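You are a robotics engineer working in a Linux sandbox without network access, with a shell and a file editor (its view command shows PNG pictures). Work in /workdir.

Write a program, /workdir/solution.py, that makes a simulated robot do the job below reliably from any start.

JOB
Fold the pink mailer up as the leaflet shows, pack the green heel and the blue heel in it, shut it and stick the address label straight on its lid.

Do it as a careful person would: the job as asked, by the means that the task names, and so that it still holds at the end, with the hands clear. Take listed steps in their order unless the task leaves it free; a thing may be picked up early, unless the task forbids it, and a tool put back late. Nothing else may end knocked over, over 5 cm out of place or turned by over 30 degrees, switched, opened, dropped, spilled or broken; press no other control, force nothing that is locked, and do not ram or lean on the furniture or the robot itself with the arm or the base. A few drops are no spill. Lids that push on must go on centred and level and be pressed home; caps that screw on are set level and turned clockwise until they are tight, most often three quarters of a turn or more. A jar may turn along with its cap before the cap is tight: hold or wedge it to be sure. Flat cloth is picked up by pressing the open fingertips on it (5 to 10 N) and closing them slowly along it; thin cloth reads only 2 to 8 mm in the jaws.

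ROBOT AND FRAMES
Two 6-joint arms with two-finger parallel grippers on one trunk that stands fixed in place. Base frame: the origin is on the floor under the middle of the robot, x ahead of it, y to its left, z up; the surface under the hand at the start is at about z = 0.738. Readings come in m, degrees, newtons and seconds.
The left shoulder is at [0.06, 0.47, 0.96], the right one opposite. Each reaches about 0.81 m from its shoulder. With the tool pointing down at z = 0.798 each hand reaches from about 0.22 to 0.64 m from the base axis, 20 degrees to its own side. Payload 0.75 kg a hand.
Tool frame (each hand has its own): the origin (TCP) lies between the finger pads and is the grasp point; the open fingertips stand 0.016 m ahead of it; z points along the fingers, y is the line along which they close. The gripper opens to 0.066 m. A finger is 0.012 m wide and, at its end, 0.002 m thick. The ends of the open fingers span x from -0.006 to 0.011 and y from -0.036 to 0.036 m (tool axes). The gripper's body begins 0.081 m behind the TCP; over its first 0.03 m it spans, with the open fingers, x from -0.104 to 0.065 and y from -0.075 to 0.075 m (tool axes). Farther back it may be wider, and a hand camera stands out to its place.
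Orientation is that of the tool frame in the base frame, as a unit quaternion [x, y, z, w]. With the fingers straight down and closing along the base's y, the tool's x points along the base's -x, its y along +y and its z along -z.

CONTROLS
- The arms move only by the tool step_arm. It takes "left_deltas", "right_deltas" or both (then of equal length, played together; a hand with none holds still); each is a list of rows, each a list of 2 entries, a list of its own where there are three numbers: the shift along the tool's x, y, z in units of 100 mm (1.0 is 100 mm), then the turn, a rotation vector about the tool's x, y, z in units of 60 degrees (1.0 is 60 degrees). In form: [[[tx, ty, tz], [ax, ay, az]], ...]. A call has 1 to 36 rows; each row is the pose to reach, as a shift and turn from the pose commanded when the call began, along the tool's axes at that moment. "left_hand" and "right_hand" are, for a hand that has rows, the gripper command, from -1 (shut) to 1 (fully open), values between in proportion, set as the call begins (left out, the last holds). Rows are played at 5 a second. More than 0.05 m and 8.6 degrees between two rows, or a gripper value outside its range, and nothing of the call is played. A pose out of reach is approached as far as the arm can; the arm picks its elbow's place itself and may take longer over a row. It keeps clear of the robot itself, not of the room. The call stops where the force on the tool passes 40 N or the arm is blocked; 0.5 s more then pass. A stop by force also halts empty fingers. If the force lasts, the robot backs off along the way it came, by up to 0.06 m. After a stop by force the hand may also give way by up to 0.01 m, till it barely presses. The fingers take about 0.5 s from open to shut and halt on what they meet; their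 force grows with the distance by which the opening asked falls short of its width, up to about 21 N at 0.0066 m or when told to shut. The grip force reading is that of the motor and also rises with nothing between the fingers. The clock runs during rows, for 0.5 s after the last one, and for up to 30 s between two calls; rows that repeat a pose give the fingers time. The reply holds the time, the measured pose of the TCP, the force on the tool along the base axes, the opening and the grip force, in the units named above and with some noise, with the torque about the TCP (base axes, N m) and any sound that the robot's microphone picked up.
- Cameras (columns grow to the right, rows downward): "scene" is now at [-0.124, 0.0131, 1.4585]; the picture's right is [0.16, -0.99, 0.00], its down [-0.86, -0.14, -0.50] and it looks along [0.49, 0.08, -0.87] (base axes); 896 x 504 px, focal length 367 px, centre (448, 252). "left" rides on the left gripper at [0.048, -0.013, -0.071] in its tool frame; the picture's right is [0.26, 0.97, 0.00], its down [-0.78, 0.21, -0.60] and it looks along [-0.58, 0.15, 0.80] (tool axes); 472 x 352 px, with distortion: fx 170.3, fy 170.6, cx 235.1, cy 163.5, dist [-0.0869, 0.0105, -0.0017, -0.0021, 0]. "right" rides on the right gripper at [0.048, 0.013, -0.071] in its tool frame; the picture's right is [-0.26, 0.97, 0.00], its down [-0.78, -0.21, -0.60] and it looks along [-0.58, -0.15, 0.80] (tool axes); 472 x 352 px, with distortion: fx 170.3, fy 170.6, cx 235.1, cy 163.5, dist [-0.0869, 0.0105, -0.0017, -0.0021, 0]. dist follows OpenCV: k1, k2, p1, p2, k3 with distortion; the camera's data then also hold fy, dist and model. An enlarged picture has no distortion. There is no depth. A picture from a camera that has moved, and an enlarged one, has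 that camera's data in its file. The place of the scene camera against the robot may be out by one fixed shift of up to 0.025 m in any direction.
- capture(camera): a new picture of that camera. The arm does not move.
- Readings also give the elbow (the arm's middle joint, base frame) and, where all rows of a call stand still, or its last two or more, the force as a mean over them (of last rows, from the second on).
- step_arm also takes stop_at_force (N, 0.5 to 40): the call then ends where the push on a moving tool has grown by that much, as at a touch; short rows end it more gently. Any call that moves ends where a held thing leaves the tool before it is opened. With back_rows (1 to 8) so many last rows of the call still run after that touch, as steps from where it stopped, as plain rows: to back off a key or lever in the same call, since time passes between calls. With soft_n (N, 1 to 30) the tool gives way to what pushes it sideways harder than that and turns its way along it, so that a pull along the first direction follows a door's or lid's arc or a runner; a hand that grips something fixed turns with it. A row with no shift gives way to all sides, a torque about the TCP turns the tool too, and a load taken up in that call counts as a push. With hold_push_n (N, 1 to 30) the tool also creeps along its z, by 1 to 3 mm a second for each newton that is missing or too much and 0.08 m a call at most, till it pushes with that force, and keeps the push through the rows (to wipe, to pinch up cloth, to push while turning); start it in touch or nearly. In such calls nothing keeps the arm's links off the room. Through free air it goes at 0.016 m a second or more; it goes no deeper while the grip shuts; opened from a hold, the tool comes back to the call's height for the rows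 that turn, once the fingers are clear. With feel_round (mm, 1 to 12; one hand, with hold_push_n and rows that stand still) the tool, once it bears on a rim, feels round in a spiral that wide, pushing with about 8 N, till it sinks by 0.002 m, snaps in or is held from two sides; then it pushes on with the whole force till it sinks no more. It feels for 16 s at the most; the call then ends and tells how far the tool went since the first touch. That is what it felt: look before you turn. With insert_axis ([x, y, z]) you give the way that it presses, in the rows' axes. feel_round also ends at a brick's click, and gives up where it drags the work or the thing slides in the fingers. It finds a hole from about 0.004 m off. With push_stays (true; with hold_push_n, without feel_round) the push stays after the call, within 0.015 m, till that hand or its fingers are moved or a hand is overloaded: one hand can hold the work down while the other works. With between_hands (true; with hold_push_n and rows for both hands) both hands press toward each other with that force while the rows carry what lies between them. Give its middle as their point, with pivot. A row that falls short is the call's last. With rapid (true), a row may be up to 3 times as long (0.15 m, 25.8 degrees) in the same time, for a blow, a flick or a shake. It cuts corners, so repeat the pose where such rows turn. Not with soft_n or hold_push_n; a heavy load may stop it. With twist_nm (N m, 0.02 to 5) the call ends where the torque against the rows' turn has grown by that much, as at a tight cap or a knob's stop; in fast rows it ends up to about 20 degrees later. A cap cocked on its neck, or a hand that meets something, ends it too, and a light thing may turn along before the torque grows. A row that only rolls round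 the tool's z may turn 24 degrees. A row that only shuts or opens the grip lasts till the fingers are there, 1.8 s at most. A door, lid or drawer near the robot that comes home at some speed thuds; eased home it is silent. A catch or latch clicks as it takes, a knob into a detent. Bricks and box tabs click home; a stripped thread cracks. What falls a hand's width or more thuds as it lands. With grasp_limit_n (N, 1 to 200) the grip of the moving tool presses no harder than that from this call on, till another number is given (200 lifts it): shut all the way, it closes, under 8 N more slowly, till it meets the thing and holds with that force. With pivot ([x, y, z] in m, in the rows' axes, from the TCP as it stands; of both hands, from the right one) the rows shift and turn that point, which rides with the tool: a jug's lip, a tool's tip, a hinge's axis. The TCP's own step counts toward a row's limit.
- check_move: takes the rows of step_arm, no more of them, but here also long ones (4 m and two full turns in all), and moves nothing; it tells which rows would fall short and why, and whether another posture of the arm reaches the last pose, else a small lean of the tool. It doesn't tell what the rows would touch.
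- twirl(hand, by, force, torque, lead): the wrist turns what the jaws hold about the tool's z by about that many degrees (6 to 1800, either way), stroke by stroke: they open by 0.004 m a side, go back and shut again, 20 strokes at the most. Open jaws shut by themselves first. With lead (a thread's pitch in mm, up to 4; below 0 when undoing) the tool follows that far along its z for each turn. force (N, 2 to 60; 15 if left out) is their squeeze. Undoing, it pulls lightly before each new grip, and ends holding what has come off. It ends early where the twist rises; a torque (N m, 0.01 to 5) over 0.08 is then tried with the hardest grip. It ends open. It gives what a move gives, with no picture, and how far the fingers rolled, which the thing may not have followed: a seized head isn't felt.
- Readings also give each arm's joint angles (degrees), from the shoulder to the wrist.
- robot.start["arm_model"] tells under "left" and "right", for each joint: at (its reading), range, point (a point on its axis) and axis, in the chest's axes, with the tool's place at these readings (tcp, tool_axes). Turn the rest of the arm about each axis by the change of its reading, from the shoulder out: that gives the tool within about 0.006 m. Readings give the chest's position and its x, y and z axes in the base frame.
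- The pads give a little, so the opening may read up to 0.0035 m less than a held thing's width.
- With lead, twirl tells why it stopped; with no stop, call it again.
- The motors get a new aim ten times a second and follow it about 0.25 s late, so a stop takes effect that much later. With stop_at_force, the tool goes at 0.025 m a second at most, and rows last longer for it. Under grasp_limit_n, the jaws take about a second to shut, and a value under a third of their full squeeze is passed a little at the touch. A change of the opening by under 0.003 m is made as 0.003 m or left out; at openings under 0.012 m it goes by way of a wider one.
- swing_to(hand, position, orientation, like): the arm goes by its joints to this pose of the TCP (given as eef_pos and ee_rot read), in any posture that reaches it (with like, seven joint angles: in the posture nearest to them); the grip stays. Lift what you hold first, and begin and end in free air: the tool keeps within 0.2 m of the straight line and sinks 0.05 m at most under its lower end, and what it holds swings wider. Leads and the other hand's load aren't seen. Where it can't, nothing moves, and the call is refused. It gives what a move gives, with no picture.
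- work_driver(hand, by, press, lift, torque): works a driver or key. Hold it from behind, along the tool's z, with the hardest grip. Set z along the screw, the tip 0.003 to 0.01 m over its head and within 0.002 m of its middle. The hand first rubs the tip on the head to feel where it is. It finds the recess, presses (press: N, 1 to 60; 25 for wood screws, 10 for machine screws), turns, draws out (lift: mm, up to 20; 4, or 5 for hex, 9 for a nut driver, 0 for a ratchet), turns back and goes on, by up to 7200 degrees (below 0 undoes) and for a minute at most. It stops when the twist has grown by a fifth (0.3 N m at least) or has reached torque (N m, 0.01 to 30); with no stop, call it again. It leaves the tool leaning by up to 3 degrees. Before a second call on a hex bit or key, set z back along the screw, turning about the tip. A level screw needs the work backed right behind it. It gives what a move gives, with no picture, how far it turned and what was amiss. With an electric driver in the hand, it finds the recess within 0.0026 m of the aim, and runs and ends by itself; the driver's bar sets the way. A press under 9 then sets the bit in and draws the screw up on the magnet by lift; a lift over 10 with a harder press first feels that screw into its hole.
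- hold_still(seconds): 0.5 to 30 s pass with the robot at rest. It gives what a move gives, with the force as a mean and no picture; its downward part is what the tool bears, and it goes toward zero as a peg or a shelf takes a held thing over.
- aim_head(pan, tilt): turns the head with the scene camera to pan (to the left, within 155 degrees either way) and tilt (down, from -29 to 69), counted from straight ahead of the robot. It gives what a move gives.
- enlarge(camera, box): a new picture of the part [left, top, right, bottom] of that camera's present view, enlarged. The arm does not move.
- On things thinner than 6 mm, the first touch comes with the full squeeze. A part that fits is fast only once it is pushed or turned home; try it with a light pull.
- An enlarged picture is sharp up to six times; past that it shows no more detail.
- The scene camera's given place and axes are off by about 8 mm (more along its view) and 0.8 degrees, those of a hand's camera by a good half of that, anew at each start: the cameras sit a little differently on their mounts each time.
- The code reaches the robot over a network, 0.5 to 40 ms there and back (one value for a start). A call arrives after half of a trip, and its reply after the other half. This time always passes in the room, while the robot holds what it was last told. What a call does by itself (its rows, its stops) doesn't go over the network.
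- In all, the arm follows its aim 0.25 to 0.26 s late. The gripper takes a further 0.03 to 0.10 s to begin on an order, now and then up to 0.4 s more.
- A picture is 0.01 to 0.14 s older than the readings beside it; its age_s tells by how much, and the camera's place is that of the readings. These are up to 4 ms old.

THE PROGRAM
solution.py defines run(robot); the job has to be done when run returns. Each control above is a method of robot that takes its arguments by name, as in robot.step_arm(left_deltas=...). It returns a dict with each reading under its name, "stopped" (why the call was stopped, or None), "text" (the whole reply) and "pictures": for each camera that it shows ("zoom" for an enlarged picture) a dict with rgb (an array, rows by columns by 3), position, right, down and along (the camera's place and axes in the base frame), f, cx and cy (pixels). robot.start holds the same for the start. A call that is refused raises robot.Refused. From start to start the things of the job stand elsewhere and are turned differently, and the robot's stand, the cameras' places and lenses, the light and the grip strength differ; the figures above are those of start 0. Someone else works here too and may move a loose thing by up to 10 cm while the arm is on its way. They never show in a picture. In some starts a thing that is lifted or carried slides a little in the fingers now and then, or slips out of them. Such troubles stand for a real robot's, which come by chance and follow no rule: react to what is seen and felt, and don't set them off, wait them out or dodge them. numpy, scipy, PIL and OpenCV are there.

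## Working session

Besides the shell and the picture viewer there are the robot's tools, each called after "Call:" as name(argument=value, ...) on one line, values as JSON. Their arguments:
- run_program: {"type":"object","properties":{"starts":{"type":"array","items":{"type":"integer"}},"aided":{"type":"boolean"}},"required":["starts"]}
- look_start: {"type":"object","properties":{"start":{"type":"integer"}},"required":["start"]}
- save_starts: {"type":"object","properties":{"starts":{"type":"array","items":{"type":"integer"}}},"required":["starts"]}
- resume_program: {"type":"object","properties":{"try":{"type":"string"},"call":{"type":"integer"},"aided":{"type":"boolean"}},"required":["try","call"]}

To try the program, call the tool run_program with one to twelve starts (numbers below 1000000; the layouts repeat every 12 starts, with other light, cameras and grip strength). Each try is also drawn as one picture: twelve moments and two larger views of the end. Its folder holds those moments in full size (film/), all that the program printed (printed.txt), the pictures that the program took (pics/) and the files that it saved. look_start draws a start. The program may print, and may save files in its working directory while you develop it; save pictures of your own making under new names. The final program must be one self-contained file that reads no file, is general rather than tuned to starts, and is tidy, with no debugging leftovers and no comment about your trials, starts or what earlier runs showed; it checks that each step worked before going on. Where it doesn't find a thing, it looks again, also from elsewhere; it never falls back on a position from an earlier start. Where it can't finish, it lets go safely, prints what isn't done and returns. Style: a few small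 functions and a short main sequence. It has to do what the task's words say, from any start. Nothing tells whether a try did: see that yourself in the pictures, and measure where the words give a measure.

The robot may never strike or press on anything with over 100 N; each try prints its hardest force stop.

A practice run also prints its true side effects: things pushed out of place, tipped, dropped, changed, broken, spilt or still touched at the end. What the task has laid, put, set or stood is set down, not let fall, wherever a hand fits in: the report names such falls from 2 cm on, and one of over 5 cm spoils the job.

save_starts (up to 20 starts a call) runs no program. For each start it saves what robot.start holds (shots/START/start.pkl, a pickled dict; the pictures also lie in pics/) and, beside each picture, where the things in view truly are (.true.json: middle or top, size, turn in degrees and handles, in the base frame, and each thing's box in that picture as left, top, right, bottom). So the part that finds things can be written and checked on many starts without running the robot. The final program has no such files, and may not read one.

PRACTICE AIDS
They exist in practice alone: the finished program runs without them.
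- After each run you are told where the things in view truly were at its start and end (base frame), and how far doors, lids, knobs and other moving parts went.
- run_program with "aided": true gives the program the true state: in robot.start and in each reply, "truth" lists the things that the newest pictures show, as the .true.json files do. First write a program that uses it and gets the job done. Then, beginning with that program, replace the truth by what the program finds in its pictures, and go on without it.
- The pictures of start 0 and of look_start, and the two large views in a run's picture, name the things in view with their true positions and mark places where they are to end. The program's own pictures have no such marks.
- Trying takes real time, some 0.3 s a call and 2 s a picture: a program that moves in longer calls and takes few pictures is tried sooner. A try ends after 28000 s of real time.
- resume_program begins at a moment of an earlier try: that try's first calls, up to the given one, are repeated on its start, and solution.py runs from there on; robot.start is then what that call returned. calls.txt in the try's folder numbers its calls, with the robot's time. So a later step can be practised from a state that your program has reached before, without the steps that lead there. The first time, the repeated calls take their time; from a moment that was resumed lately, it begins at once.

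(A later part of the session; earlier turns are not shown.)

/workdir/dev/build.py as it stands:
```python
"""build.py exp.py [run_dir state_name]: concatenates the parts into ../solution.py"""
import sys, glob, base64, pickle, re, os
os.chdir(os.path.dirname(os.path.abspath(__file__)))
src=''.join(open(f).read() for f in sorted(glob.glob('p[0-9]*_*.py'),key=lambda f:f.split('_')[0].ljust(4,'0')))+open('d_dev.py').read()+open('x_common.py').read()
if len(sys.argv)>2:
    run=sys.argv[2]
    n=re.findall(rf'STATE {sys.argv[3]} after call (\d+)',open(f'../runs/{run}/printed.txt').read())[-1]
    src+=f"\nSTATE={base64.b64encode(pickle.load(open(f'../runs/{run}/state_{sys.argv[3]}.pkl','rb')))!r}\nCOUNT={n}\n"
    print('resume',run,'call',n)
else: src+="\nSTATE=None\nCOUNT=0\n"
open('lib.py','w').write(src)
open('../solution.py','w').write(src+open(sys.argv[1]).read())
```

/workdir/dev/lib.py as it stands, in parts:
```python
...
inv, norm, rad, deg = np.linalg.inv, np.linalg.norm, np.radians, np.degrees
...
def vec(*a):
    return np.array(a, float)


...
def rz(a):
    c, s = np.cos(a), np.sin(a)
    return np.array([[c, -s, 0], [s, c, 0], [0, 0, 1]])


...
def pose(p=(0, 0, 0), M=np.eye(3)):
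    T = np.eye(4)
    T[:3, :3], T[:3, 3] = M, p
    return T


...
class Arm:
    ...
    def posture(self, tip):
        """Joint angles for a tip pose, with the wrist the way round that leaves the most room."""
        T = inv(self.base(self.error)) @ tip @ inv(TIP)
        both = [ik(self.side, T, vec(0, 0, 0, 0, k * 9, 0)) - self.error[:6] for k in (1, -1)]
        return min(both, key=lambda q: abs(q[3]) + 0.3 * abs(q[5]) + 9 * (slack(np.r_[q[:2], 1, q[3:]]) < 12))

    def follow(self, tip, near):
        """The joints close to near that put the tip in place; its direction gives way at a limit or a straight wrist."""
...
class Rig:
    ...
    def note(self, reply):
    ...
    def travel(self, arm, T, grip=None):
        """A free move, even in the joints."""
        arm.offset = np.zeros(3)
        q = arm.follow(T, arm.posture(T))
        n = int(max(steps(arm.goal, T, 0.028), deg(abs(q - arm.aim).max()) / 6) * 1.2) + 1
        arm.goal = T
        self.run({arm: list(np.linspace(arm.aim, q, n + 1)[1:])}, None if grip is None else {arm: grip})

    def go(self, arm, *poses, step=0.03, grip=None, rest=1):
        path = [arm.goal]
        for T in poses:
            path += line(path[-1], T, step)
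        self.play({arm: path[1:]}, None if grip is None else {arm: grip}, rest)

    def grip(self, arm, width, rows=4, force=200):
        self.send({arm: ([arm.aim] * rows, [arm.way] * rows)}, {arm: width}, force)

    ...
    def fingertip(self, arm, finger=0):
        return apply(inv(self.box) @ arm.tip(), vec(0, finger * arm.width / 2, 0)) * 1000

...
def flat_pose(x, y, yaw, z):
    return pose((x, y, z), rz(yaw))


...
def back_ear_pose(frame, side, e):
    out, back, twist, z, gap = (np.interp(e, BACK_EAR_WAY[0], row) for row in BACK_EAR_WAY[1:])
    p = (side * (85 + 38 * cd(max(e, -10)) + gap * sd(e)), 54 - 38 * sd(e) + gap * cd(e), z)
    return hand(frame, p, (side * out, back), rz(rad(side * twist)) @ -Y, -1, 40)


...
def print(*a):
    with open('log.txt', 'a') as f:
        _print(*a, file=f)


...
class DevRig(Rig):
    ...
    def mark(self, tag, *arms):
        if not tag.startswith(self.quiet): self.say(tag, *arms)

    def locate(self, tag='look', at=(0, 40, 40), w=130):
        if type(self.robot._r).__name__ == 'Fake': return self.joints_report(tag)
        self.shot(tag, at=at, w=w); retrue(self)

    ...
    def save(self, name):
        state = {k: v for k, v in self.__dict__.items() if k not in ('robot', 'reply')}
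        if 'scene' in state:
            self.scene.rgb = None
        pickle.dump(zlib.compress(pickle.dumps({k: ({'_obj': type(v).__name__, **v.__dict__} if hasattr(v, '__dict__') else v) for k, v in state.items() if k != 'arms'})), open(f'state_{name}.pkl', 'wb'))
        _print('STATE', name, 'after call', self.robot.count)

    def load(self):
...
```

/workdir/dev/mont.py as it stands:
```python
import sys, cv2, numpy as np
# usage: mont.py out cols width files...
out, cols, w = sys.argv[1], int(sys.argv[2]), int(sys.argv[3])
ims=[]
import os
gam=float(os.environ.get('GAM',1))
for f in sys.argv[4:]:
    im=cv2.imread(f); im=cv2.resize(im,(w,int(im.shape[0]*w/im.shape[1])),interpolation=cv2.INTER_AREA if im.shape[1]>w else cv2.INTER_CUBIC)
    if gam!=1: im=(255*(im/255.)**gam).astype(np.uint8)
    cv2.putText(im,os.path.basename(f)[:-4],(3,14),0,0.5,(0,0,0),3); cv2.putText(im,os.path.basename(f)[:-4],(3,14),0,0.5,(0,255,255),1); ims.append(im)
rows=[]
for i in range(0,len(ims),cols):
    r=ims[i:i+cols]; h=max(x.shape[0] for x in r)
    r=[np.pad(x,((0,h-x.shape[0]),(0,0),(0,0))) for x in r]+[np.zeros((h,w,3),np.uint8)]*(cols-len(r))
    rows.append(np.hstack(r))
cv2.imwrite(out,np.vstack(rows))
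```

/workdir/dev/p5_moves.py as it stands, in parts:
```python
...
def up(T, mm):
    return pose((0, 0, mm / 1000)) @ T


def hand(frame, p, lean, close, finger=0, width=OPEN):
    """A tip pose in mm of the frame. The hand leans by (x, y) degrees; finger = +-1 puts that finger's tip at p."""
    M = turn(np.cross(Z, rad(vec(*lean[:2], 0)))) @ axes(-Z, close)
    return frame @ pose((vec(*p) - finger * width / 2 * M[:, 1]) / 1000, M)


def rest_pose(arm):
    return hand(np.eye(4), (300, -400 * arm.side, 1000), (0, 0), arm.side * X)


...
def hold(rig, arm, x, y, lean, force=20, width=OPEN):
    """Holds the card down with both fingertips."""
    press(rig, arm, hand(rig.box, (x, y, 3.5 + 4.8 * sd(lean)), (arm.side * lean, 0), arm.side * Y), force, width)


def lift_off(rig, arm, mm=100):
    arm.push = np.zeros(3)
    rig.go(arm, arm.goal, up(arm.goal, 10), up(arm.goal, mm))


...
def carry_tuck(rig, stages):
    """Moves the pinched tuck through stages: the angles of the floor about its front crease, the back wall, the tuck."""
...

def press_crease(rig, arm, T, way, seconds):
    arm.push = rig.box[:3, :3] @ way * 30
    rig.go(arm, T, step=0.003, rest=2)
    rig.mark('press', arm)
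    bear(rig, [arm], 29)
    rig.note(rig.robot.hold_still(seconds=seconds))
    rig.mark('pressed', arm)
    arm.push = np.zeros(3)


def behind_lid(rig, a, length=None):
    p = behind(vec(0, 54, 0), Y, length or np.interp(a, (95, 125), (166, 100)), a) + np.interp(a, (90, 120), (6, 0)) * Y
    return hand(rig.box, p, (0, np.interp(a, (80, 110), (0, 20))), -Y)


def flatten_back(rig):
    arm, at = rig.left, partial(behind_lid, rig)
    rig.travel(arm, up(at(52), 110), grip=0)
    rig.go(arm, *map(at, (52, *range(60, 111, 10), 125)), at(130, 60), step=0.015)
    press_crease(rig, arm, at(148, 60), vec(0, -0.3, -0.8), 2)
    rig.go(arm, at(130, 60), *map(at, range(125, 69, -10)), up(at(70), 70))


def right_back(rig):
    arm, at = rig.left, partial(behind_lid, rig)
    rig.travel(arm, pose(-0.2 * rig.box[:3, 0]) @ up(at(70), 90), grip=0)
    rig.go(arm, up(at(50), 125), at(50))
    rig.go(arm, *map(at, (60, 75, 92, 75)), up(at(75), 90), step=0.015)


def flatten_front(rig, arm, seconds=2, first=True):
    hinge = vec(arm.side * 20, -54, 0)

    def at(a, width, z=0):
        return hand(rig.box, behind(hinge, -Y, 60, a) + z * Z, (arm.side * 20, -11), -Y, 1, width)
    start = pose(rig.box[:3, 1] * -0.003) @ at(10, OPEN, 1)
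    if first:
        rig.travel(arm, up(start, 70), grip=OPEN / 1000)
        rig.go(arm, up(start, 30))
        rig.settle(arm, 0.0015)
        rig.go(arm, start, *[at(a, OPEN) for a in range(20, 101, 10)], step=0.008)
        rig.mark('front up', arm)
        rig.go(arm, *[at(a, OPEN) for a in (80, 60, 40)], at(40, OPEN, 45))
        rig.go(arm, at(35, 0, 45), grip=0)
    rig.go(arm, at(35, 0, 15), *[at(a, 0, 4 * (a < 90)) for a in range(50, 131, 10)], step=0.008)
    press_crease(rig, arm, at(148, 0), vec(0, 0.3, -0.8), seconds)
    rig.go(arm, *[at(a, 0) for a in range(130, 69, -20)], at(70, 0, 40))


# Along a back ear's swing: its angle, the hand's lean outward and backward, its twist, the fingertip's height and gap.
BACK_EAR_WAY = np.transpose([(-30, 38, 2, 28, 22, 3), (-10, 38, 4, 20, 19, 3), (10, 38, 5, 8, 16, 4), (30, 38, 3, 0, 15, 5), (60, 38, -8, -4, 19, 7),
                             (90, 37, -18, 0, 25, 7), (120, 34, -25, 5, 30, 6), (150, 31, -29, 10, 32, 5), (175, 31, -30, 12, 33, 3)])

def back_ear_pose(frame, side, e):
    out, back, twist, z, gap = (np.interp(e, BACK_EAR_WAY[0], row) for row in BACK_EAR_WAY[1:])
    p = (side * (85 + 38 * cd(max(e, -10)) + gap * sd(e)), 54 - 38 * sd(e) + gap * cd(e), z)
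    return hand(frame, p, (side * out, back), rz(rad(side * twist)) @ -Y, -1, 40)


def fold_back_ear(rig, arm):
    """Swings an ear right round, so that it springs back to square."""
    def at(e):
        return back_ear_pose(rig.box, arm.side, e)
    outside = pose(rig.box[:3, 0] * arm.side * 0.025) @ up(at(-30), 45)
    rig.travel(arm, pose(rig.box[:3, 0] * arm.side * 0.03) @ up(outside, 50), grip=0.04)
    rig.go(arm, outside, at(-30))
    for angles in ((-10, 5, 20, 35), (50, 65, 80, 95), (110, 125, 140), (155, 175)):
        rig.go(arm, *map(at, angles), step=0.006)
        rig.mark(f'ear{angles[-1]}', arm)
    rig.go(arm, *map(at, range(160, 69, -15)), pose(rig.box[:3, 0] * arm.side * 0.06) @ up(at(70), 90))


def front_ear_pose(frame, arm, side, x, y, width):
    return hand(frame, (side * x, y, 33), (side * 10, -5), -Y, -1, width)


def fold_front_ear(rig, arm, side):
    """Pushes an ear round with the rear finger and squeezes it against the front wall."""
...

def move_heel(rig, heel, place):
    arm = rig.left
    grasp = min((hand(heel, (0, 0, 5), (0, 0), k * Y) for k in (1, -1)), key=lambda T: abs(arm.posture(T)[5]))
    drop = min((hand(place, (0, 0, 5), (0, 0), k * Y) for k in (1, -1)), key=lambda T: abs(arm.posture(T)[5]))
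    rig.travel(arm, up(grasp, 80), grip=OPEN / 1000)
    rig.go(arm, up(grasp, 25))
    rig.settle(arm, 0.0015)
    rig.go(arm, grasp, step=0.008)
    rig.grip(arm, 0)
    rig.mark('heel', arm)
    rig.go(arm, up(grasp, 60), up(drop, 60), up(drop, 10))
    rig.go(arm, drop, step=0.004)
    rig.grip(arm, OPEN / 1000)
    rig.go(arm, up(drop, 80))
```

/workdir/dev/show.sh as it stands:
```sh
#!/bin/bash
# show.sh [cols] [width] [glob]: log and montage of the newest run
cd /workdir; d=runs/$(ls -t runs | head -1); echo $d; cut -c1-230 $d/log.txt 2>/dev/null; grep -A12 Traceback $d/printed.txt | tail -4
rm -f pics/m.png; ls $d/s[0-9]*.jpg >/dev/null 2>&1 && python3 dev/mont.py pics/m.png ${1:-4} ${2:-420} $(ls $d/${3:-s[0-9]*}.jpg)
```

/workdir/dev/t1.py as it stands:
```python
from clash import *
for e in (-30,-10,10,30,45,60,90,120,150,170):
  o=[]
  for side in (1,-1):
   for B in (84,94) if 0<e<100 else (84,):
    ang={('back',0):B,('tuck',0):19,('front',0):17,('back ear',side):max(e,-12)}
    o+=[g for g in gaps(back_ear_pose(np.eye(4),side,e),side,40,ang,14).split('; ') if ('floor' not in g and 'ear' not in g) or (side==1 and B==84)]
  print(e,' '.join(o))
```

```bash
cd /workdir/dev && python3 - <<'E'
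s=open('p5_moves.py').read()
a=s.index('BACK_EAR_WAY = '); b=s.index('def back_ear_pose')
s=s[:a]+'''BACK_EAR_WAY = np.transpose([(-30, 38, 4, 20, 22, 3), (-10, 38, 5, 18, 19, 3), (10, 38, 5, 14, 17, 4), (30, 38, 3, 8, 16, 5), (60, 38, -8, -6, 19, 7),
                             (90, 38, -16, -10, 23, 7), (120, 36, -24, -12, 28, 7), (150, 33, -28, -12, 32, 6), (175, 33, -29, -12, 33, 4)])


'''+s[b:]
s=s.replace("@ -Y, -1, 40)","@ -Y, -1, 56)").replace("up(outside, 50), grip=0.04)","up(outside, 50), grip=0.056)")
open('p5_moves.py','w').write(s)
E
sed -i 's/side,40,ang/side,56,ang/' t1.py
cat > e14.py <<'E'

@guarded
def run(rig, L, R):
    z = rig.box[2, 3]; rig.quiet = ('leg', 'landed', 'carry', 'press ', 'ear35', 'ear140')
    rig.box = flat_pose(0.36, 0.18, rad(-90), z)
    carry_tuck(rig, [(0, 60, 33)]); rig.locate('B')
    hold(rig, R, 60, -76, 28, 26, 24)
    carry_tuck(rig, [(10, 62, 30), (20, 62, 25), (35, 62, 15), (52, 62, 5), (35, 62, 15), (20, 62, 25)])
    lift_off(rig, R, 50)
    carry_tuck(rig, [(10, 62, 30), (0, 62, 35)])
    rig.grip(L, 0.066); rig.go(L, up(L.goal, 50)); rig.locate('crack')
    rig.go(R, pose((0, -.1, 0)) @ R.goal); hold(rig, R, 168, 0, 18, 30)
    flatten_back(rig); rig.locate('flat'); rig.save('f')
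    rig.travel(L, rest_pose(L))
    fold_back_ear(rig, L); right_back(rig); rig.locate('lbe')
    rig.go(L, pose((0, .2, 0)) @ L.goal)
    hold(rig, L, -168, 0, 18, 30); lift_off(rig, R); rig.save('g')
    fold_back_ear(rig, R); rig.locate('rbe'); rig.save('h')
    flatten_front(rig, R, 0.5); rig.locate('F')
    flatten_front(rig, R, 20, False); rig.locate('F20'); rig.save('i')
    fold_front_ear(rig, R, 1); rig.locate('rfe')
    rig.go(R, pose((0, -.13, .02)) @ R.goal)
    hold(rig, R, 165, 0, 15, 30); lift_off(rig, L); rig.save('j')
    fold_front_ear(rig, L, -1); rig.travel(L, rest_pose(L)); rig.locate('lfe'); rig.save('k')
E
python3 build.py e14.py 034_start3 c && python3 dry.py 30 2>&1 | grep -v STATE | tail -22; python3 t1.py
```

```text
resume 034_start3 call 163
# B l q3>47 |q4|<3 q5 87..88 q6 128..133 q2<43
# crack l q3>49 |q4|<28 q5 71..90 q6 130..167 q2<38
# crack r q3>65 |q4|<39 q5 25..45 q6 121..150 q2<53
# flat l q3>38 |q4|<13 q5 73..100 q6 121..128 q2<44
# flat r q3>74 |q4|<30 q5 28..54 q6 130..144 q2<47
# lbe l q3>33 |q4|<155 q5 30..103 q6 -18..125 q2<45
# rbe l q3>67 |q4|<38 q5 32..90 q6 67..123 q2<25
# rbe r q3>61 |q4|<50 q5 8..54 q6 -91..141 q2<58
# F r q3>29 |q4|<35 q5 23..61 q6 -53..-10 q2<66
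# F20 r q3>30 |q4|<6 q5 50..61 q6 -20..-10 q2<66
# rfe r q3>22 |q4|<3 q5 53..77 q6 -23..-14 q2<66
# lfe l q3>119 |q4|<38 q5 21..83 q6 67..124 q2<21
# lfe r q3>37 |q4|<13 q5 46..73 q6 -25..144 q2<58
dry ok, s 226.8
-30 f+1/floor 7 f-1/backearr 6@z47 cam/wingl 5@z121
-10 f+1/floor 7 f-1/floor 13 f-1/backearr -4@z46 f-1/wingr 12@z104 cam/wingl 13@z116
10 f+1/floor 7 f-1/floor 11 f-1/backearr -1@z20 f-1/wingr 12@z103 block/wingr 7@z146 cam/wingl 2@z120
30 f+1/floor 8 f-1/floor 10 f-1/backearr -0@z19 f-1/wingr 11@z101 f-1/wingr 13@z101 block/wingr 13@z142 cam/wingl 10@z127
45 f+1/floor 9 f-1/floor 12 f-1/backearr 0@z20 f-1/wingr 14@z103 f-1/wingr 9@z103
60 f+1/floor 9 f-1/floor 13 f-1/backearr 1@z22 f-1/wingr 7@z105 f-1/wingl 13@z100
90 f+1/floor 8 f-1/backearr 2@z26
120 f+1/floor 7 f+1/front 14@z16 f-1/backearr 3@z32 f+1/front 14@z16
150 f+1/floor 7 f-1/backearr 4@z36
170 f+1/floor 7 f-1/back 11@z31 f-1/backearr 4@z36 f-1/back 11@z31
```

```bash
cd /workdir/dev && sed -i 's/(side \* 10, -5), -Y, -1, width)/(side * 16, -5), -Y, -1, width)/; s/(arm.side \* 20, -11)/(arm.side * 25, -11)/; s/(-30, 38, 4, 20, 22, 3)/(-30, 38, 2, 21, 23, 3)/' p5_moves.py && python3 build.py e14.py 034_start3 c && python3 dry.py 30 2>&1 | grep -E 'rfe|dry| F '
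```

```text
resume 034_start3 call 163
# F r q3>34 |q4|<34 q5 23..54 q6 -52..-10 q2<66
# rfe r q3>36 |q4|<5 q5 43..67 q6 -26..-15 q2<63
dry ok, s 226.6
```

Call:
resume_program(try="034_start3", call=163, aided=true)

```text
start 3: the program ran to its end; ended at 371 s after 69 calls; force stops 0; side effects: sp box right back ear is still touched; sp box left inner is still touched; picture: runs/040_start3/film.png
truly, at the start (base frame, m): pink mailer middle [0.337, 0.037, 0.745], turned -104.0 degrees; green heel middle [0.36, 0.385, 0.753], turned -7.0 degrees; pink mailer inside top [0.341, 0.036, 0.747], turned -104.0 degrees; blue heel middle [0.531, 0.244, 0.753], turned 15.0 degrees; address label middle [0.428, -0.192, 0.819], turned -121.0 degrees; pink mailer right outer wall middle [0.308, -0.078, 0.745], turned to -0.0 degrees (shut 90.0, open 0.0); pink mailer right back ear middle [0.391, -0.089, 0.745], turned to 0.0 degrees (shut 90.0, open 0.0); pink mailer right wall top middle [0.3, -0.111, 0.745], turned to 0.0 degrees (shut 90.0, open 0.0); pink mailer back wall middle [0.419, 0.016, 0.745], turned to -0.0 degrees (shut 90.0, open 0.0); pink mailer right inner wall middle [0.292, -0.143, 0.745], turned to 0.0 degrees (shut 90.0, open 0.0); pink mailer right front ear middle [0.23, -0.048, 0.745], turned to -0.0 degrees (shut 90.0, open 0.0); pink mailer right lid wing middle [0.476, -0.101, 0.745], turned to 0.0 degrees (shut 90.0, open 0.0); pink mailer front wall middle [0.256, 0.058, 0.745], turned to 0.0 degrees (shut 90.0, open 0.0); pink mailer lid middle [0.5, -0.004, 0.745], turned to -0.0 degrees (shut 90.0, open 0.0); label feeder middle [0.469, -0.217, 0.781], turned -121.0 degrees; pink mailer left back ear middle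 [0.445, 0.122, 0.745], turned to 0.0 degrees (shut 90.0, open 0.0)
truly, at the end (base frame, m): pink mailer middle [0.355, 0.18, 0.748], turned -91.0 degrees; green heel middle [0.359, 0.501, 0.753], turned 0.0 degrees; pink mailer inside top [0.359, 0.18, 0.75], turned -91.0 degrees; blue heel middle [0.458, 0.501, 0.753], turned 1.0 degrees; address label middle [0.428, -0.192, 0.819], turned -121.0 degrees; pink mailer left inner wall middle [0.357, 0.366, 0.745], turned to 1.0 degrees (shut 90.0, open 0.0); pink mailer right back ear middle [0.431, 0.071, 0.768], turned to -15.2 degrees (shut 90.0, open 0.0); pink mailer left wall top middle [0.356, 0.333, 0.745], turned to 0.4 degrees (shut 90.0, open 0.0); pink mailer left outer wall middle [0.356, 0.299, 0.746], turned to -0.6 degrees (shut 90.0, open 0.0); pink mailer right outer wall middle [0.354, 0.061, 0.75], turned to 0.8 degrees (shut 90.0, open 0.0); pink mailer right wall top middle [0.353, 0.027, 0.751], turned to -0.2 degrees (shut 90.0, open 0.0); pink mailer right lid wing middle [0.48, 0.08, 0.837], turned to 0.1 degrees (shut 90.0, open 0.0); pink mailer right inner wall middle [0.353, -0.006, 0.752], turned to 0.5 degrees (shut 90.0, open 0.0); pink mailer left front ear middle [0.274, 0.289, 0.755], turned to 0.0 degrees (shut 90.0, open 0.0); pink mailer left back ear middle [0.431, 0.288, 0.767], turned to -8.4 degrees (shut 90.0, open 0.0); pink mailer back wall middle [0.428, 0.179, 0.772], turned to 50.2 degrees (shut 90.0, open 0.0)
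truly, parts that move: pink mailer right outer wall turns from 90 (shut) to 0 (open) degrees: -0 at the start, -0.5 to 2.6 on the way, 0.8 at the end; pink mailer right back ear turns from 90 (shut) to 0 (open) degrees: 0 at the start, -57.1 to 1.4 on the way, -15.2 at the end; pink mailer right wall top turns from 90 (shut) to 0 (open) degrees: 0 at the start, -0.5 to 1.7 on the way, -0.2 at the end; pink mailer back wall turns from 90 (shut) to 0 (open) degrees: -0 at the start, -0 to 157 on the way, 50.2 at the end; pink mailer right inner wall turns from 90 (shut) to 0 (open) degrees: 0 at the start, 0 to 0.6 on the way, 0.5 at the end; pink mailer right front ear turns from 90 (shut) to 0 (open) degrees: -0 at the start, -0 to 2.4 on the way, 1.3 at the end; pink mailer right lid wing turns from 90 (shut) to 0 (open) degrees: 0 at the start, 0 to 0.1 on the way, 0.1 at the end; pink mailer front wall turns from 90 (shut) to 0 (open) degrees: 0 at the start, -0.1 to 46.9 on the way, 16.6 at the end
STATE f after call 205
STATE g after call 226
```

```bash
cd /workdir && dev/show.sh 3 500
```

```text
runs/040_start3
B | B54 L3 T35 rfe1 rbe-1 ro2 rt1 | off -0.2 -11.0 0.6 t2
crack | F17 B61 L1 T6 rfe1 rbe-1 rt1 | off 1.1 8.0 -0.9
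press | l (0,16,33) m(0,4,4) F(4,14,8) w0.0 g25.2 | F17 B143 L1 lbe-12 rfe1 rbe-13 | off 0.4 -1.0 0.3
pressed | l (0,10,22) m(0,-2,-7) F(7,9,17) w0.0 g25.1 | F17 B157 L1 lbe-57 rfe1 rbe-57 | off 0.4 -1.0 0.3
flat | F17 B91 T16 rfe1 rbe-27 | off 0.4 -1.0 0.3
ear95 | l (-82,-11,19) m(0,1,0) F(1,5,-4) w55.9 g0.1 | F17 lbe-28 rfe1 rbe-27 | off -0.2 0.0 -0.0
ear175 | l (-40,22,22) m(-1,0,-2) F(-2,-4,3) w55.9 g0.0 | F17 B84 lbe-28 rfe1 rbe-27 | off -0.0 0.0 -0.0
lbe | F17 B90 T16 rfe1 rbe-27 | off 0.0 0.0 0.0
   ! stops so far: 1
   ! stopped in row 9 (right hand): the arm was blocked (hand on something outside); the commanded pose is now the measured one
FAILED stopped in row 9 (right hand): the arm was blocked (hand on something outside); the commanded pose is now the measured one
failed | l (-171,-3,5) m(-3,-3,0) F(-3,-4,10) w65.3 g0.1 | r (123,65,27) m(41,76,7) F(-1,1,1) w56.4 g0.9 | B50 lbe-8 li1 rbe-15 ro1 | off -1.1 -1.0 -0.7 t1
```

View /workdir/pics/m.png

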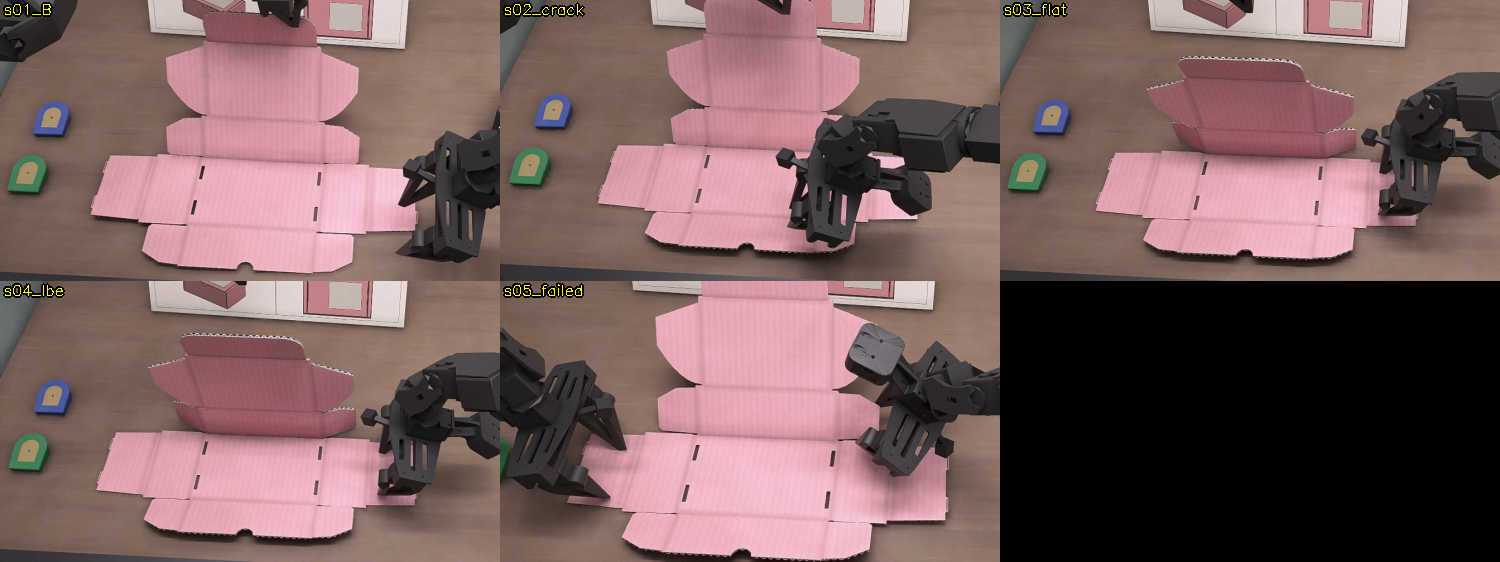

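```bash
cd /workdir/dev && python3 - <<'E'
import pickle,numpy as np
np.set_printoptions(precision=0,suppress=True,linewidth=200)
for e in pickle.load(open('../runs/040_start3/log.pkl','rb'))[-6:]:
    if 'right' in e: print(np.degrees(e['right'][0]),np.degrees(e['right'][1]),e['right'][5])
E
tail -4 ../runs/040_start3/calls.txt; cat > t2.py <<'E'
from clash import *
rig=DevRig.__new__(DevRig); rig.robot=type('C',(),{'_r':None})(); rig.load()
for arm in rig.arms:
  q=arm.posture(back_ear_pose(rig.box,arm.side,-30))
  for e in range(-30,176,5):
    q=arm.follow(back_ear_pose(rig.box,arm.side,e),q)
    if e%30==0 or e==175: print(e,deg(q).round())
E
python3 build.py e14.py 040_start3 g; python3 t2.py
```

```text
[ 54.  37.  75.  14.  53. 141.] [ 55.  37.  75.  14.  53. 142.] [-0. -0. -4.]
[ 46.  35.  82.  37.  45. -37.] [ 44.  35.  84.  44.  42. -92.] [ 6.  6. -2.]
[ 44.  35.  84.  44.  42. -92.] [ 44.  35.  84.  44.  42. -92.] [ 3.  4. -3.]
[ 47.  51.  71.  46.  36. -92.] [ 48.  52.  72.  47.  36. -93.] [ -1. -14.  12.]
[ 49.  47.  79.  50.  30. -80.] [ 52.  48.  79.  51.  30. -79.] [ 12. -10.  10.]
[ 55.  47.  82.  24.   7. -36.] [ 63.  48.  82.  21.   8. -33.] [1. 1. 1.]
229 365.7 s step_arm
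230 368.2 s step_arm
231 370.7 s step_arm
232 370.8 s enlarge
resume 040_start3 call 226
-30 [  4.  31. 119.  59.  48.  27.]
0 [  4.  30. 121.  57.  50.  32.]
30 [  5.  28. 127.  63.  46.  35.]
60 [ 10.  24. 138.  88.  37.  26.]
90 [ 16.  22. 144. 114.  35.   8.]
120 [ 25.  23. 146. 141.  35. -10.]
150 [ 31.  23. 143. 156.  32. -19.]
175 [ 31.  24. 140. 156.  30. -19.]
-30 [ 48.  52.  72.  47.  36. -93.]
0 [ 49.  51.  74.  50.  38. -89.]
30 [ 51.  49.  78.  51.  33. -82.]
60 [ 58.  47.  83.  47.  18. -64.]
90 [ 62.  47.  83.  27.   8. -39.]
120 [ 66.  50.  77. -30.  11.  19.]
150 [ 68.  54.  68. -38.  19.  25.]
175 [ 67.  57.  62. -35.  21.  21.]
```

```bash
cd /workdir/dev
python3 - <<'E'
s=open('p5_moves.py').read()
a=s.index('def press_crease'); b=s.index('def behind_lid')
s=s[:a]+'''def press_crease(rig, arm, T, wall, seconds):
    """Presses the front (-1) or back (1) wall down until it stands at 150 degrees."""
    for force in range(24, 70, 5):
        arm.push = rig.box[:3, :3] @ vec(0, -0.3 * wall, -0.8) * force
        rig.go(arm, T, step=0.003)
        _, y, z = rig.fingertip(arm)
        if deg(np.arctan2(z - 1.5, wall * y - 54)) > 145.5 or norm(arm.force) > 32:
            break
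    rig.note(rig.robot.hold_still(seconds=seconds))
    rig.mark(f'pressed{force}', arm)
    arm.push = np.zeros(3)


'''+s[b:]
s=s.replace("vec(0, -0.3, -0.8), 2)","1, 2)").replace("vec(0, 0.3, -0.8), seconds)","-1, seconds)")
open('p5_moves.py','w').write(s)
E
python3 build.py e14.py 034_start3 c && python3 dry.py 30 2>&1 | tail -1
```

```text
resume 034_start3 call 163
dry ok, s 209.8
```

Call:
resume_program(try="034_start3", call=163, aided=true)

```text
start 3: the program ran to its end; ended at 483 s after 120 calls; force stops 0; side effects: sp box right inner is still touched; picture: runs/041_start3/film.png
truly, at the start (base frame, m): pink mailer middle [0.337, 0.037, 0.745], turned -104.0 degrees; green heel middle [0.36, 0.385, 0.753], turned -7.0 degrees; pink mailer inside top [0.341, 0.036, 0.747], turned -104.0 degrees; blue heel middle [0.531, 0.244, 0.753], turned 15.0 degrees; address label middle [0.428, -0.192, 0.819], turned -121.0 degrees; pink mailer right outer wall middle [0.308, -0.078, 0.745], turned to -0.0 degrees (shut 90.0, open 0.0); pink mailer right back ear middle [0.391, -0.089, 0.745], turned to 0.0 degrees (shut 90.0, open 0.0); pink mailer right wall top middle [0.3, -0.111, 0.745], turned to 0.0 degrees (shut 90.0, open 0.0); pink mailer back wall middle [0.419, 0.016, 0.745], turned to -0.0 degrees (shut 90.0, open 0.0); pink mailer right inner wall middle [0.292, -0.143, 0.745], turned to 0.0 degrees (shut 90.0, open 0.0); pink mailer right front ear middle [0.23, -0.048, 0.745], turned to -0.0 degrees (shut 90.0, open 0.0); pink mailer right lid wing middle [0.476, -0.101, 0.745], turned to 0.0 degrees (shut 90.0, open 0.0); pink mailer front wall middle [0.256, 0.058, 0.745], turned to 0.0 degrees (shut 90.0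, open 0.0); pink mailer lid middle [0.5, -0.004, 0.745], turned to -0.0 degrees (shut 90.0, open 0.0); label feeder middle [0.469, -0.217, 0.781], turned -121.0 degrees; pink mailer left back ear middle [0.445, 0.122, 0.745], turned to 0.0 degrees (shut 90.0, open 0.0)
truly, at the end (base frame, m): pink mailer middle [0.377, 0.181, 0.745], turned -88.0 degrees; green heel middle [0.359, 0.501, 0.753], turned 0.0 degrees; pink mailer inside top [0.381, 0.181, 0.747], turned -88.0 degrees; blue heel middle [0.458, 0.501, 0.753], turned 1.0 degrees; address label middle [0.428, -0.192, 0.819], turned -121.0 degrees; pink mailer right inner wall middle [0.384, -0.005, 0.745], turned to 0.4 degrees (shut 90.0, open 0.0); pink mailer right wall top middle [0.383, 0.028, 0.745], turned to -0.4 degrees (shut 90.0, open 0.0); pink mailer right outer wall middle [0.382, 0.062, 0.745], turned to -0.0 degrees (shut 90.0, open 0.0); pink mailer right front ear middle [0.327, 0.07, 0.774], turned to -5.0 degrees (shut 90.0, open 0.0); pink mailer right back ear middle [0.422, 0.094, 0.781], turned to 80.9 degrees (shut 90.0, open 0.0); pink mailer right lid wing middle [0.473, 0.085, 0.852], turned to 0.1 degrees (shut 90.0, open 0.0); pink mailer front wall middle [0.325, 0.179, 0.775], turned to 94.0 degrees (shut 90.0, open 0.0); pink mailer back wall middle [0.441, 0.183, 0.774], turned to 69.9 degrees (shut 90.0, open 0.0); pink mailer lid middle [0.469, 0.184, 0.852], turned to 0.7 degrees (shut 90.0, open 0.0); label feeder middle [0.469, -0.217, 0.781], turned -121.0 degrees; pink mailer tuck flap middle [0.488, 0.185, 0.928], turned to 16.7 degrees (shut 90.0, open 0.0)
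truly, parts that move: pink mailer right outer wall turns from 90 (shut) to 0 (open) degrees: -0 at the start, -2.6 to 2.6 on the way, -0 at the end; pink mailer right back ear turns from 90 (shut) to 0 (open) degrees: 0 at the start, -30.7 to 158.1 on the way, 80.9 at the end; pink mailer right wall top turns from 90 (shut) to 0 (open) degrees: 0 at the start, -0.4 to 1.3 on the way, -0.4 at the end; pink mailer back wall turns from 90 (shut) to 0 (open) degrees: -0 at the start, -0 to 149.2 on the way, 69.9 at the end; pink mailer right inner wall turns from 90 (shut) to 0 (open) degrees: 0 at the start, 0 to 1.3 on the way, 0.4 at the end; pink mailer right front ear turns from 90 (shut) to 0 (open) degrees: -0 at the start, -60.2 to 6.9 on the way, -5 at the end; pink mailer right lid wing turns from 90 (shut) to 0 (open) degrees: 0 at the start, 0 to 0.1 on the way, 0.1 at the end; pink mailer front wall turns from 90 (shut) to 0 (open) degrees: 0 at the start, -0.1 to 157.1 on the way, 94 at the end
STATE f after call 207
STATE g after call 226
STATE h after call 235
STATE i after call 251
STATE j after call 273
STATE k after call 283
```

```bash
cd /workdir && dev/show.sh 3 500
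```

```text
runs/041_start3
B | B54 L3 T35 rfe1 rbe-1 ro2 rt1 | off -0.2 -11.0 0.6 t2
crack | F17 B61 L1 T6 rfe1 rbe-1 ro1 rt1 | off 2.3 5.8 0.2
pressed44 | l (-1,12,29) m(-1,-1,0) F(3,12,11) w0.0 g25.0 | F17 B149 L1 lbe-31 rfe1 rbe-31 | off 0.2 -1.8 0.5
flat | F17 B87 T16 rfe1 rbe-13 | off 0.2 -1.8 0.4
ear95 | l (-84,-10,19) m(-2,1,-1) F(0,4,-5) w55.7 g0.1 | lbe91 rfe1 rbe-13 | off -0.2 -0.2 0.1
ear175 | l (-42,21,20) m(-3,-1,-3) F(-3,-3,3) w55.7 g0.0 | F17 B70 lbe156 rfe1 rbe-13 | off -0.0 -0.1 0.1
lbe | F17 B87 L1 T17 rfe1 rbe-10 | off 0.0 0.0 0.0
ear95 | r (82,-10,19) m(0,1,0) F(5,-3,3) w55.9 g0.1 | lbe80 rfe1 rbe96 | off -0.2 -0.2 0.1
ear175 | r (37,21,25) m(-2,-1,1) F(8,-4,3) w55.9 g0.0 | F17 B69 L1 lbe80 rbe158 | off -0.3 -0.2 0.1
rbe | lbe80 rfe1 rbe81 | off -0.2 -0.2 0.1
front up | r (17,-23,58) m(-4,-8,1) F(11,-8,1) w66.0 g0.6 | F88 B69 L1 lbe80 rfe1 rbe81 | off -0.1 0.9 0.1
pressed29 | r (21,-12,28) m(1,0,-1) F(-5,-6,14) w0.0 g23.0 | F148 B69 L1 lfe-24 lbe80 rfe-24 rbe81 | off -0.9 3.9 0.9
F | F81 B69 lfe-8 lbe80 rfe-8 rbe81 | off -0.9 3.9 0.9
pressed24 | r (23,-9,23) m(3,3,-6) F(-2,-5,8) w0.0 g23.0 | F157 B70 L1 lfe-60 lbe80 rfe-60 rbe81 | off -0.1 2.3 0.7
F20 | F94 B70 lfe-32 lbe80 rfe-32 rbe81 | off -0.1 2.3 0.7
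ear a | r (112,-36,34) m(-2,-4,1) F(8,-7,2) w0.0 g22.8 | F120 lfe-32 lbe80 lo1 rfe7 rbe81 ro-3 rt1 | off 0.1 -0.1 -0.0 t1
ear b | r (53,-44,34) m(-1,0,3) F(12,-6,2) w45.8 g0.0 | F127 B70 lfe-32 lbe80 rfe-5 rbe81 rt1 | off -0.4 8.2 2.3
ear c | r (53,-52,29) m(1,0,-4) F(-13,6,-2) w0.0 g25.3 | F95 B70 lfe-32 lbe80 rfe-5 rbe81 rt1 | off -0.4 8.2 2.3
rfe | F94 B70 lfe-32 lbe80 rfe-5 rbe81 | off -0.4 8.2 2.3
ear a | l (-115,-34,32) m(-1,-2,-1) F(-4,-7,2) w0.0 g25.0 | F116 lfe11 lbe80 lo-4 lt2 li1 rfe-5 rbe81 ro1 | off -0.0 -0.2 0.1 t1
ear b | l (-56,-44,29) m(-1,-1,-2) F(-5,-4,2) w46.0 g0.1 | F128 B70 lbe80 lt1 rfe-5 rbe81 | off 0.3 9.7 -2.8
ear c | l (-52,-52,33) m(0,0,0) F(3,4,-3) w0.0 g23.1 | F94 B70 lbe80 lt1 rfe-5 rbe81 | off 0.3 9.7 -2.8
lfe | F94 B70 L1 T17 rfe-5 rbe81 | off 0.4 9.8 -2.8
```

View /workdir/pics/m.png

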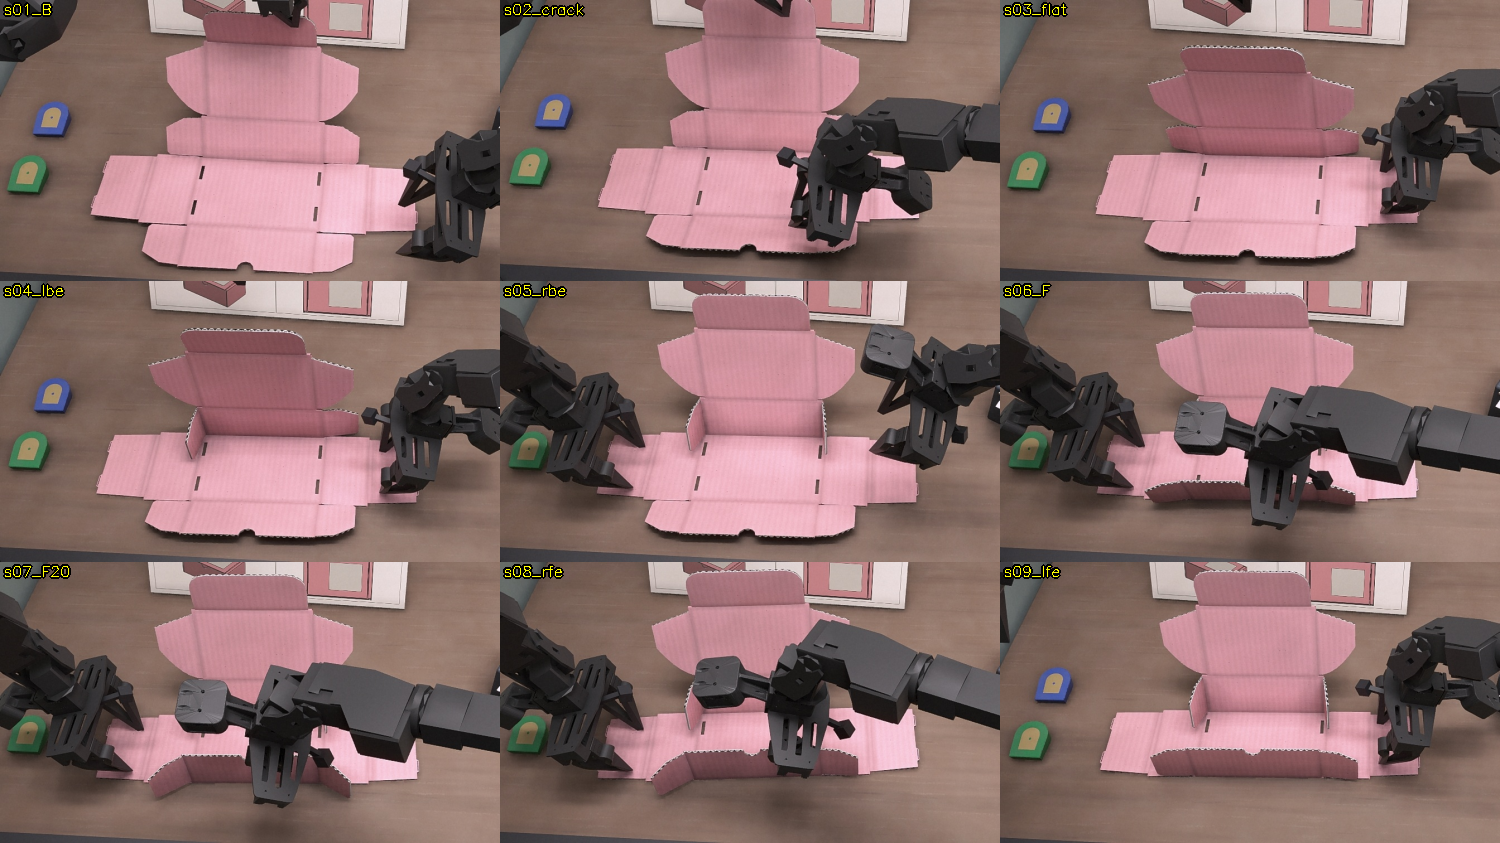

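```bash
cd /workdir/dev
python3 - <<'E'
s=open('p5_moves.py').read()
a=s.index('def front_ear_pose'); b=s.index('def move_heel')
s=s[:a]+'''def fold_front_ear(rig, arm):
    """Pushes an ear round with the front finger, then squeezes it against the front wall with the rear one."""
    def at(x, y, z, finger=0, width=0, lean=28, twist=-10):
        return hand(rig.box, (arm.side * x, y, z), (arm.side * lean, -3), rz(rad(arm.side * twist)) @ -Y, finger, width)
    rig.go(arm, at(118, -84, 85, 1, 44), grip=0.044)
    rig.go(arm, at(118, -84, 16, 1, 44))
    rig.go(arm, *[at(x, y, 17, 1, 44) for x, y in ((124, -54), (117, -32), (104, -22), (91, -32))], step=0.006)
    rig.mark('ear a', arm)
    rig.grip(arm, 0, 2)
    rig.go(arm, at(92, -34, 24), step=0.008)
    rig.grip(arm, 0.046, 2)
    rig.go(arm, at(92, -21, 28, -1, 46, 22, 0), at(55, -21, 33, -1, 46, 16, 0), step=0.008)
    rig.mark('ear b', arm)
    rig.go(arm, at(52, -52, 33, lean=16, twist=0), grip=0, step=0.004, rest=3)
    rig.mark('ear c', arm)
    rig.grip(arm, 0.036, 2)
    rig.go(arm, up(arm.goal, 50), step=0.015)


'''+s[b:]
open('p5_moves.py','w').write(s)
E
cat > e15.py <<'E'

@guarded
def run(rig, L, R):
    z = rig.box[2, 3]; rig.quiet = ('leg', 'landed', 'carry', 'press ', 'ear35', 'ear140', 'front up')
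    flatten_front(rig, R, 2); rig.locate('F'); rig.save('i')
    fold_front_ear(rig, R); rig.locate('rfe')
    rig.go(R, pose((0, -.13, .02)) @ R.goal)
    hold(rig, R, 165, 0, 15, 30); lift_off(rig, L); rig.save('j')
    fold_front_ear(rig, L); rig.travel(L, rest_pose(L)); rig.locate('lfe'); rig.save('k')
E
python3 build.py e15.py 041_start3 h && python3 dry.py 30 2>&1 | tail -5
```

```text
resume 041_start3 call 235
# lfe r q3>52 |q4|<13 q5 45..61 q6 -32..142 q2<51
STATE i after call 244
STATE j after call 264
STATE k after call 275
dry ok, s 79.4
```

Call:
resume_program(try="041_start3", call=235, aided=true)

```text
start 3: the program ran to its end; ended at 415 s after 20 calls; force stops 1, the hardest at 42 N; side effects: sp box left inner is still touched; sp box right front ear is still touched; picture: runs/042_start3/film.png
truly, at the start (base frame, m): pink mailer middle [0.337, 0.037, 0.745], turned -104.0 degrees; green heel middle [0.36, 0.385, 0.753], turned -7.0 degrees; pink mailer inside top [0.341, 0.036, 0.747], turned -104.0 degrees; blue heel middle [0.531, 0.244, 0.753], turned 15.0 degrees; address label middle [0.428, -0.192, 0.819], turned -121.0 degrees; pink mailer right outer wall middle [0.308, -0.078, 0.745], turned to -0.0 degrees (shut 90.0, open 0.0); pink mailer right back ear middle [0.391, -0.089, 0.745], turned to 0.0 degrees (shut 90.0, open 0.0); pink mailer right wall top middle [0.3, -0.111, 0.745], turned to 0.0 degrees (shut 90.0, open 0.0); pink mailer back wall middle [0.419, 0.016, 0.745], turned to -0.0 degrees (shut 90.0, open 0.0); pink mailer right inner wall middle [0.292, -0.143, 0.745], turned to 0.0 degrees (shut 90.0, open 0.0); pink mailer right front ear middle [0.23, -0.048, 0.745], turned to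 -0.0 degrees (shut 90.0, open 0.0); pink mailer right lid wing middle [0.476, -0.101, 0.745], turned to 0.0 degrees (shut 90.0, open 0.0); pink mailer front wall middle [0.256, 0.058, 0.745], turned to 0.0 degrees (shut 90.0, open 0.0); pink mailer lid middle [0.5, -0.004, 0.745], turned to -0.0 degrees (shut 90.0, open 0.0); label feeder middle [0.469, -0.217, 0.781], turned -121.0 degrees; pink mailer left back ear middle [0.445, 0.122, 0.745], turned to 0.0 degrees (shut 90.0, open 0.0)
truly, at the end (base frame, m): pink mailer middle [0.359, 0.185, 0.745], turned -88.0 degrees; green heel middle [0.359, 0.501, 0.753], turned 0.0 degrees; pink mailer inside top [0.363, 0.185, 0.747], turned -88.0 degrees; address label middle [0.428, -0.192, 0.819], turned -121.0 degrees; pink mailer right front ear middle [0.326, 0.097, 0.779], turned to 86.2 degrees (shut 90.0, open 0.0); pink mailer left inner wall middle [0.352, 0.371, 0.745], turned to 0.3 degrees (shut 90.0, open 0.0); pink mailer left wall top middle [0.353, 0.338, 0.745], turned to -0.2 degrees (shut 90.0, open 0.0); pink mailer right outer wall middle [0.364, 0.066, 0.745], turned to 0.1 degrees (shut 90.0, open 0.0); pink mailer left outer wall middle [0.354, 0.304, 0.745], turned to 0.0 degrees (shut 90.0, open 0.0); pink mailer right wall top middle [0.366, 0.032, 0.745], turned to -0.1 degrees (shut 90.0, open 0.0); pink mailer right back ear middle [0.405, 0.098, 0.781], turned to 81.0 degrees (shut 90.0, open 0.0); pink mailer left front ear middle [0.291, 0.291, 0.773], turned to -7.6 degrees (shut 90.0, open 0.0); pink mailer right inner wall middle [0.367, -0.001, 0.746], turned to 0.2 degrees (shut 90.0, open 0.0); pink mailer front wall middle [0.299, 0.182, 0.775], turned to 77.1 degrees (shut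 90.0, open 0.0); pink mailer left back ear middle [0.398, 0.276, 0.781], turned to 79.7 degrees (shut 90.0, open 0.0); pink mailer back wall middle [0.424, 0.188, 0.774], turned to 69.6 degrees (shut 90.0, open 0.0)
truly, parts that move: pink mailer right outer wall turns from 90 (shut) to 0 (open) degrees: -0 at the start, -0.5 to 2.6 on the way, 0.1 at the end; pink mailer right back ear turns from 90 (shut) to 0 (open) degrees: 0 at the start, -30.7 to 158.1 on the way, 81 at the end; pink mailer right wall top turns from 90 (shut) to 0 (open) degrees: 0 at the start, -0.4 to 1.3 on the way, -0.1 at the end; pink mailer back wall turns from 90 (shut) to 0 (open) degrees: -0 at the start, -0 to 149.2 on the way, 69.6 at the end; pink mailer right inner wall turns from 90 (shut) to 0 (open) degrees: 0 at the start, 0 to 0.5 on the way, 0.2 at the end; pink mailer right front ear turns from 90 (shut) to 0 (open) degrees: -0 at the start, -28.5 to 93.4 on the way, 86.2 at the end; pink mailer right lid wing turns from 90 (shut) to 0 (open) degrees: 0 at the start, 0 to 0.1 on the way, 0.1 at the end; pink mailer front wall turns from 90 (shut) to 0 (open) degrees: 0 at the start, -0.1 to 149 on the way, 77.1 at the end
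STATE i after call 247
```

```bash
cd /workdir && dev/show.sh 3 500
```

```text
runs/042_start3
pressed34 | r (21,-12,27) m(1,1,-2) F(-1,-8,16) w0.0 g22.4 | F149 B69 L1 lfe-28 lbe80 rfe-28 rbe81 | off -0.9 3.9 0.9
F | F86 B69 lfe-11 lbe80 rfe-11 rbe81 | off -0.9 3.9 0.9
ear a | r (96,-8,16) m(1,3,0) F(8,-4,2) w44.2 g0.0 | F86 lfe-11 lbe80 rfe93 rbe81 | off 0.1 0.0 0.0
   ! stops so far: 1, the hardest at 42 N
   ! stopped in row 7 (right hand): the force on the tool passed its limit at 42 N (the readings are from after the stop); the commanded pose is now the me
FAILED stopped in row 7 (right hand): the force on the tool passed its limit at 42 N (the readings are from after the stop); the commanded pose is now the measured one
failed | l (-174,-1,5) m(-7,0,0) F(-5,-1,10) w66.0 g0.4 | r (93,-29,5) m(38,15,-26) F(-10,6,-3) w46.2 g0.0 | F77 lfe-8 lbe80 rfe86 rbe81 | off -5.9 2.6 0.3
```

View /workdir/pics/m.png

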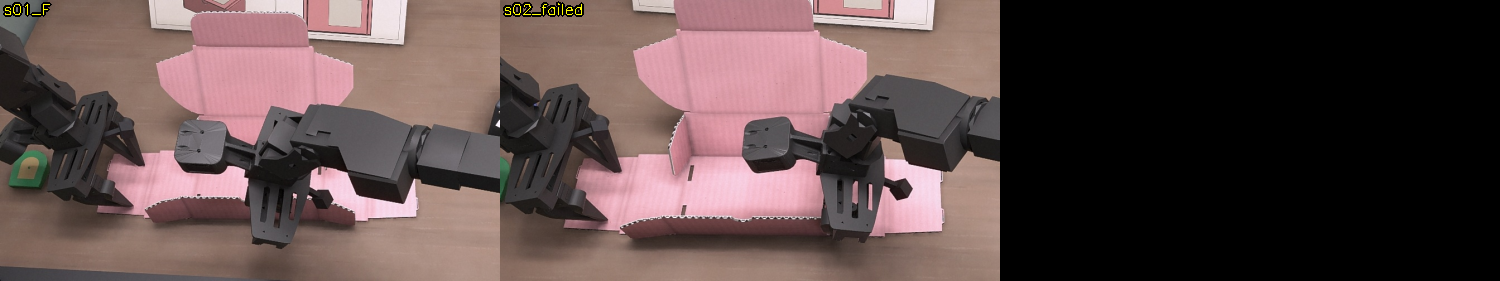

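```bash
cd /workdir/dev && python3 - <<'E'
s=open('p5_moves.py').read()
s=s.replace("rig.go(arm, at(92, -34, 24), step=0.008)","rig.go(arm, at(93, -32, 24, twist=12), step=0.008)")
s=s.replace("rig.go(arm, at(92, -21, 28, -1, 46, 22, 0), at(55, -21, 33, -1, 46, 16, 0), step=0.008)","rig.mark('opened', arm)\n    rig.go(arm, at(91, -22, 28, -1, 46, 22, 10), at(55, -22, 33, -1, 46, 16, 0), step=0.008)")
open('p5_moves.py','w').write(s)
E
sed -i '/flatten_front/d' e15.py; python3 build.py e15.py 042_start3 i && python3 dry.py 30 2>&1 | tail -1
```

```text
resume 042_start3 call 247
dry ok, s 58.0
```

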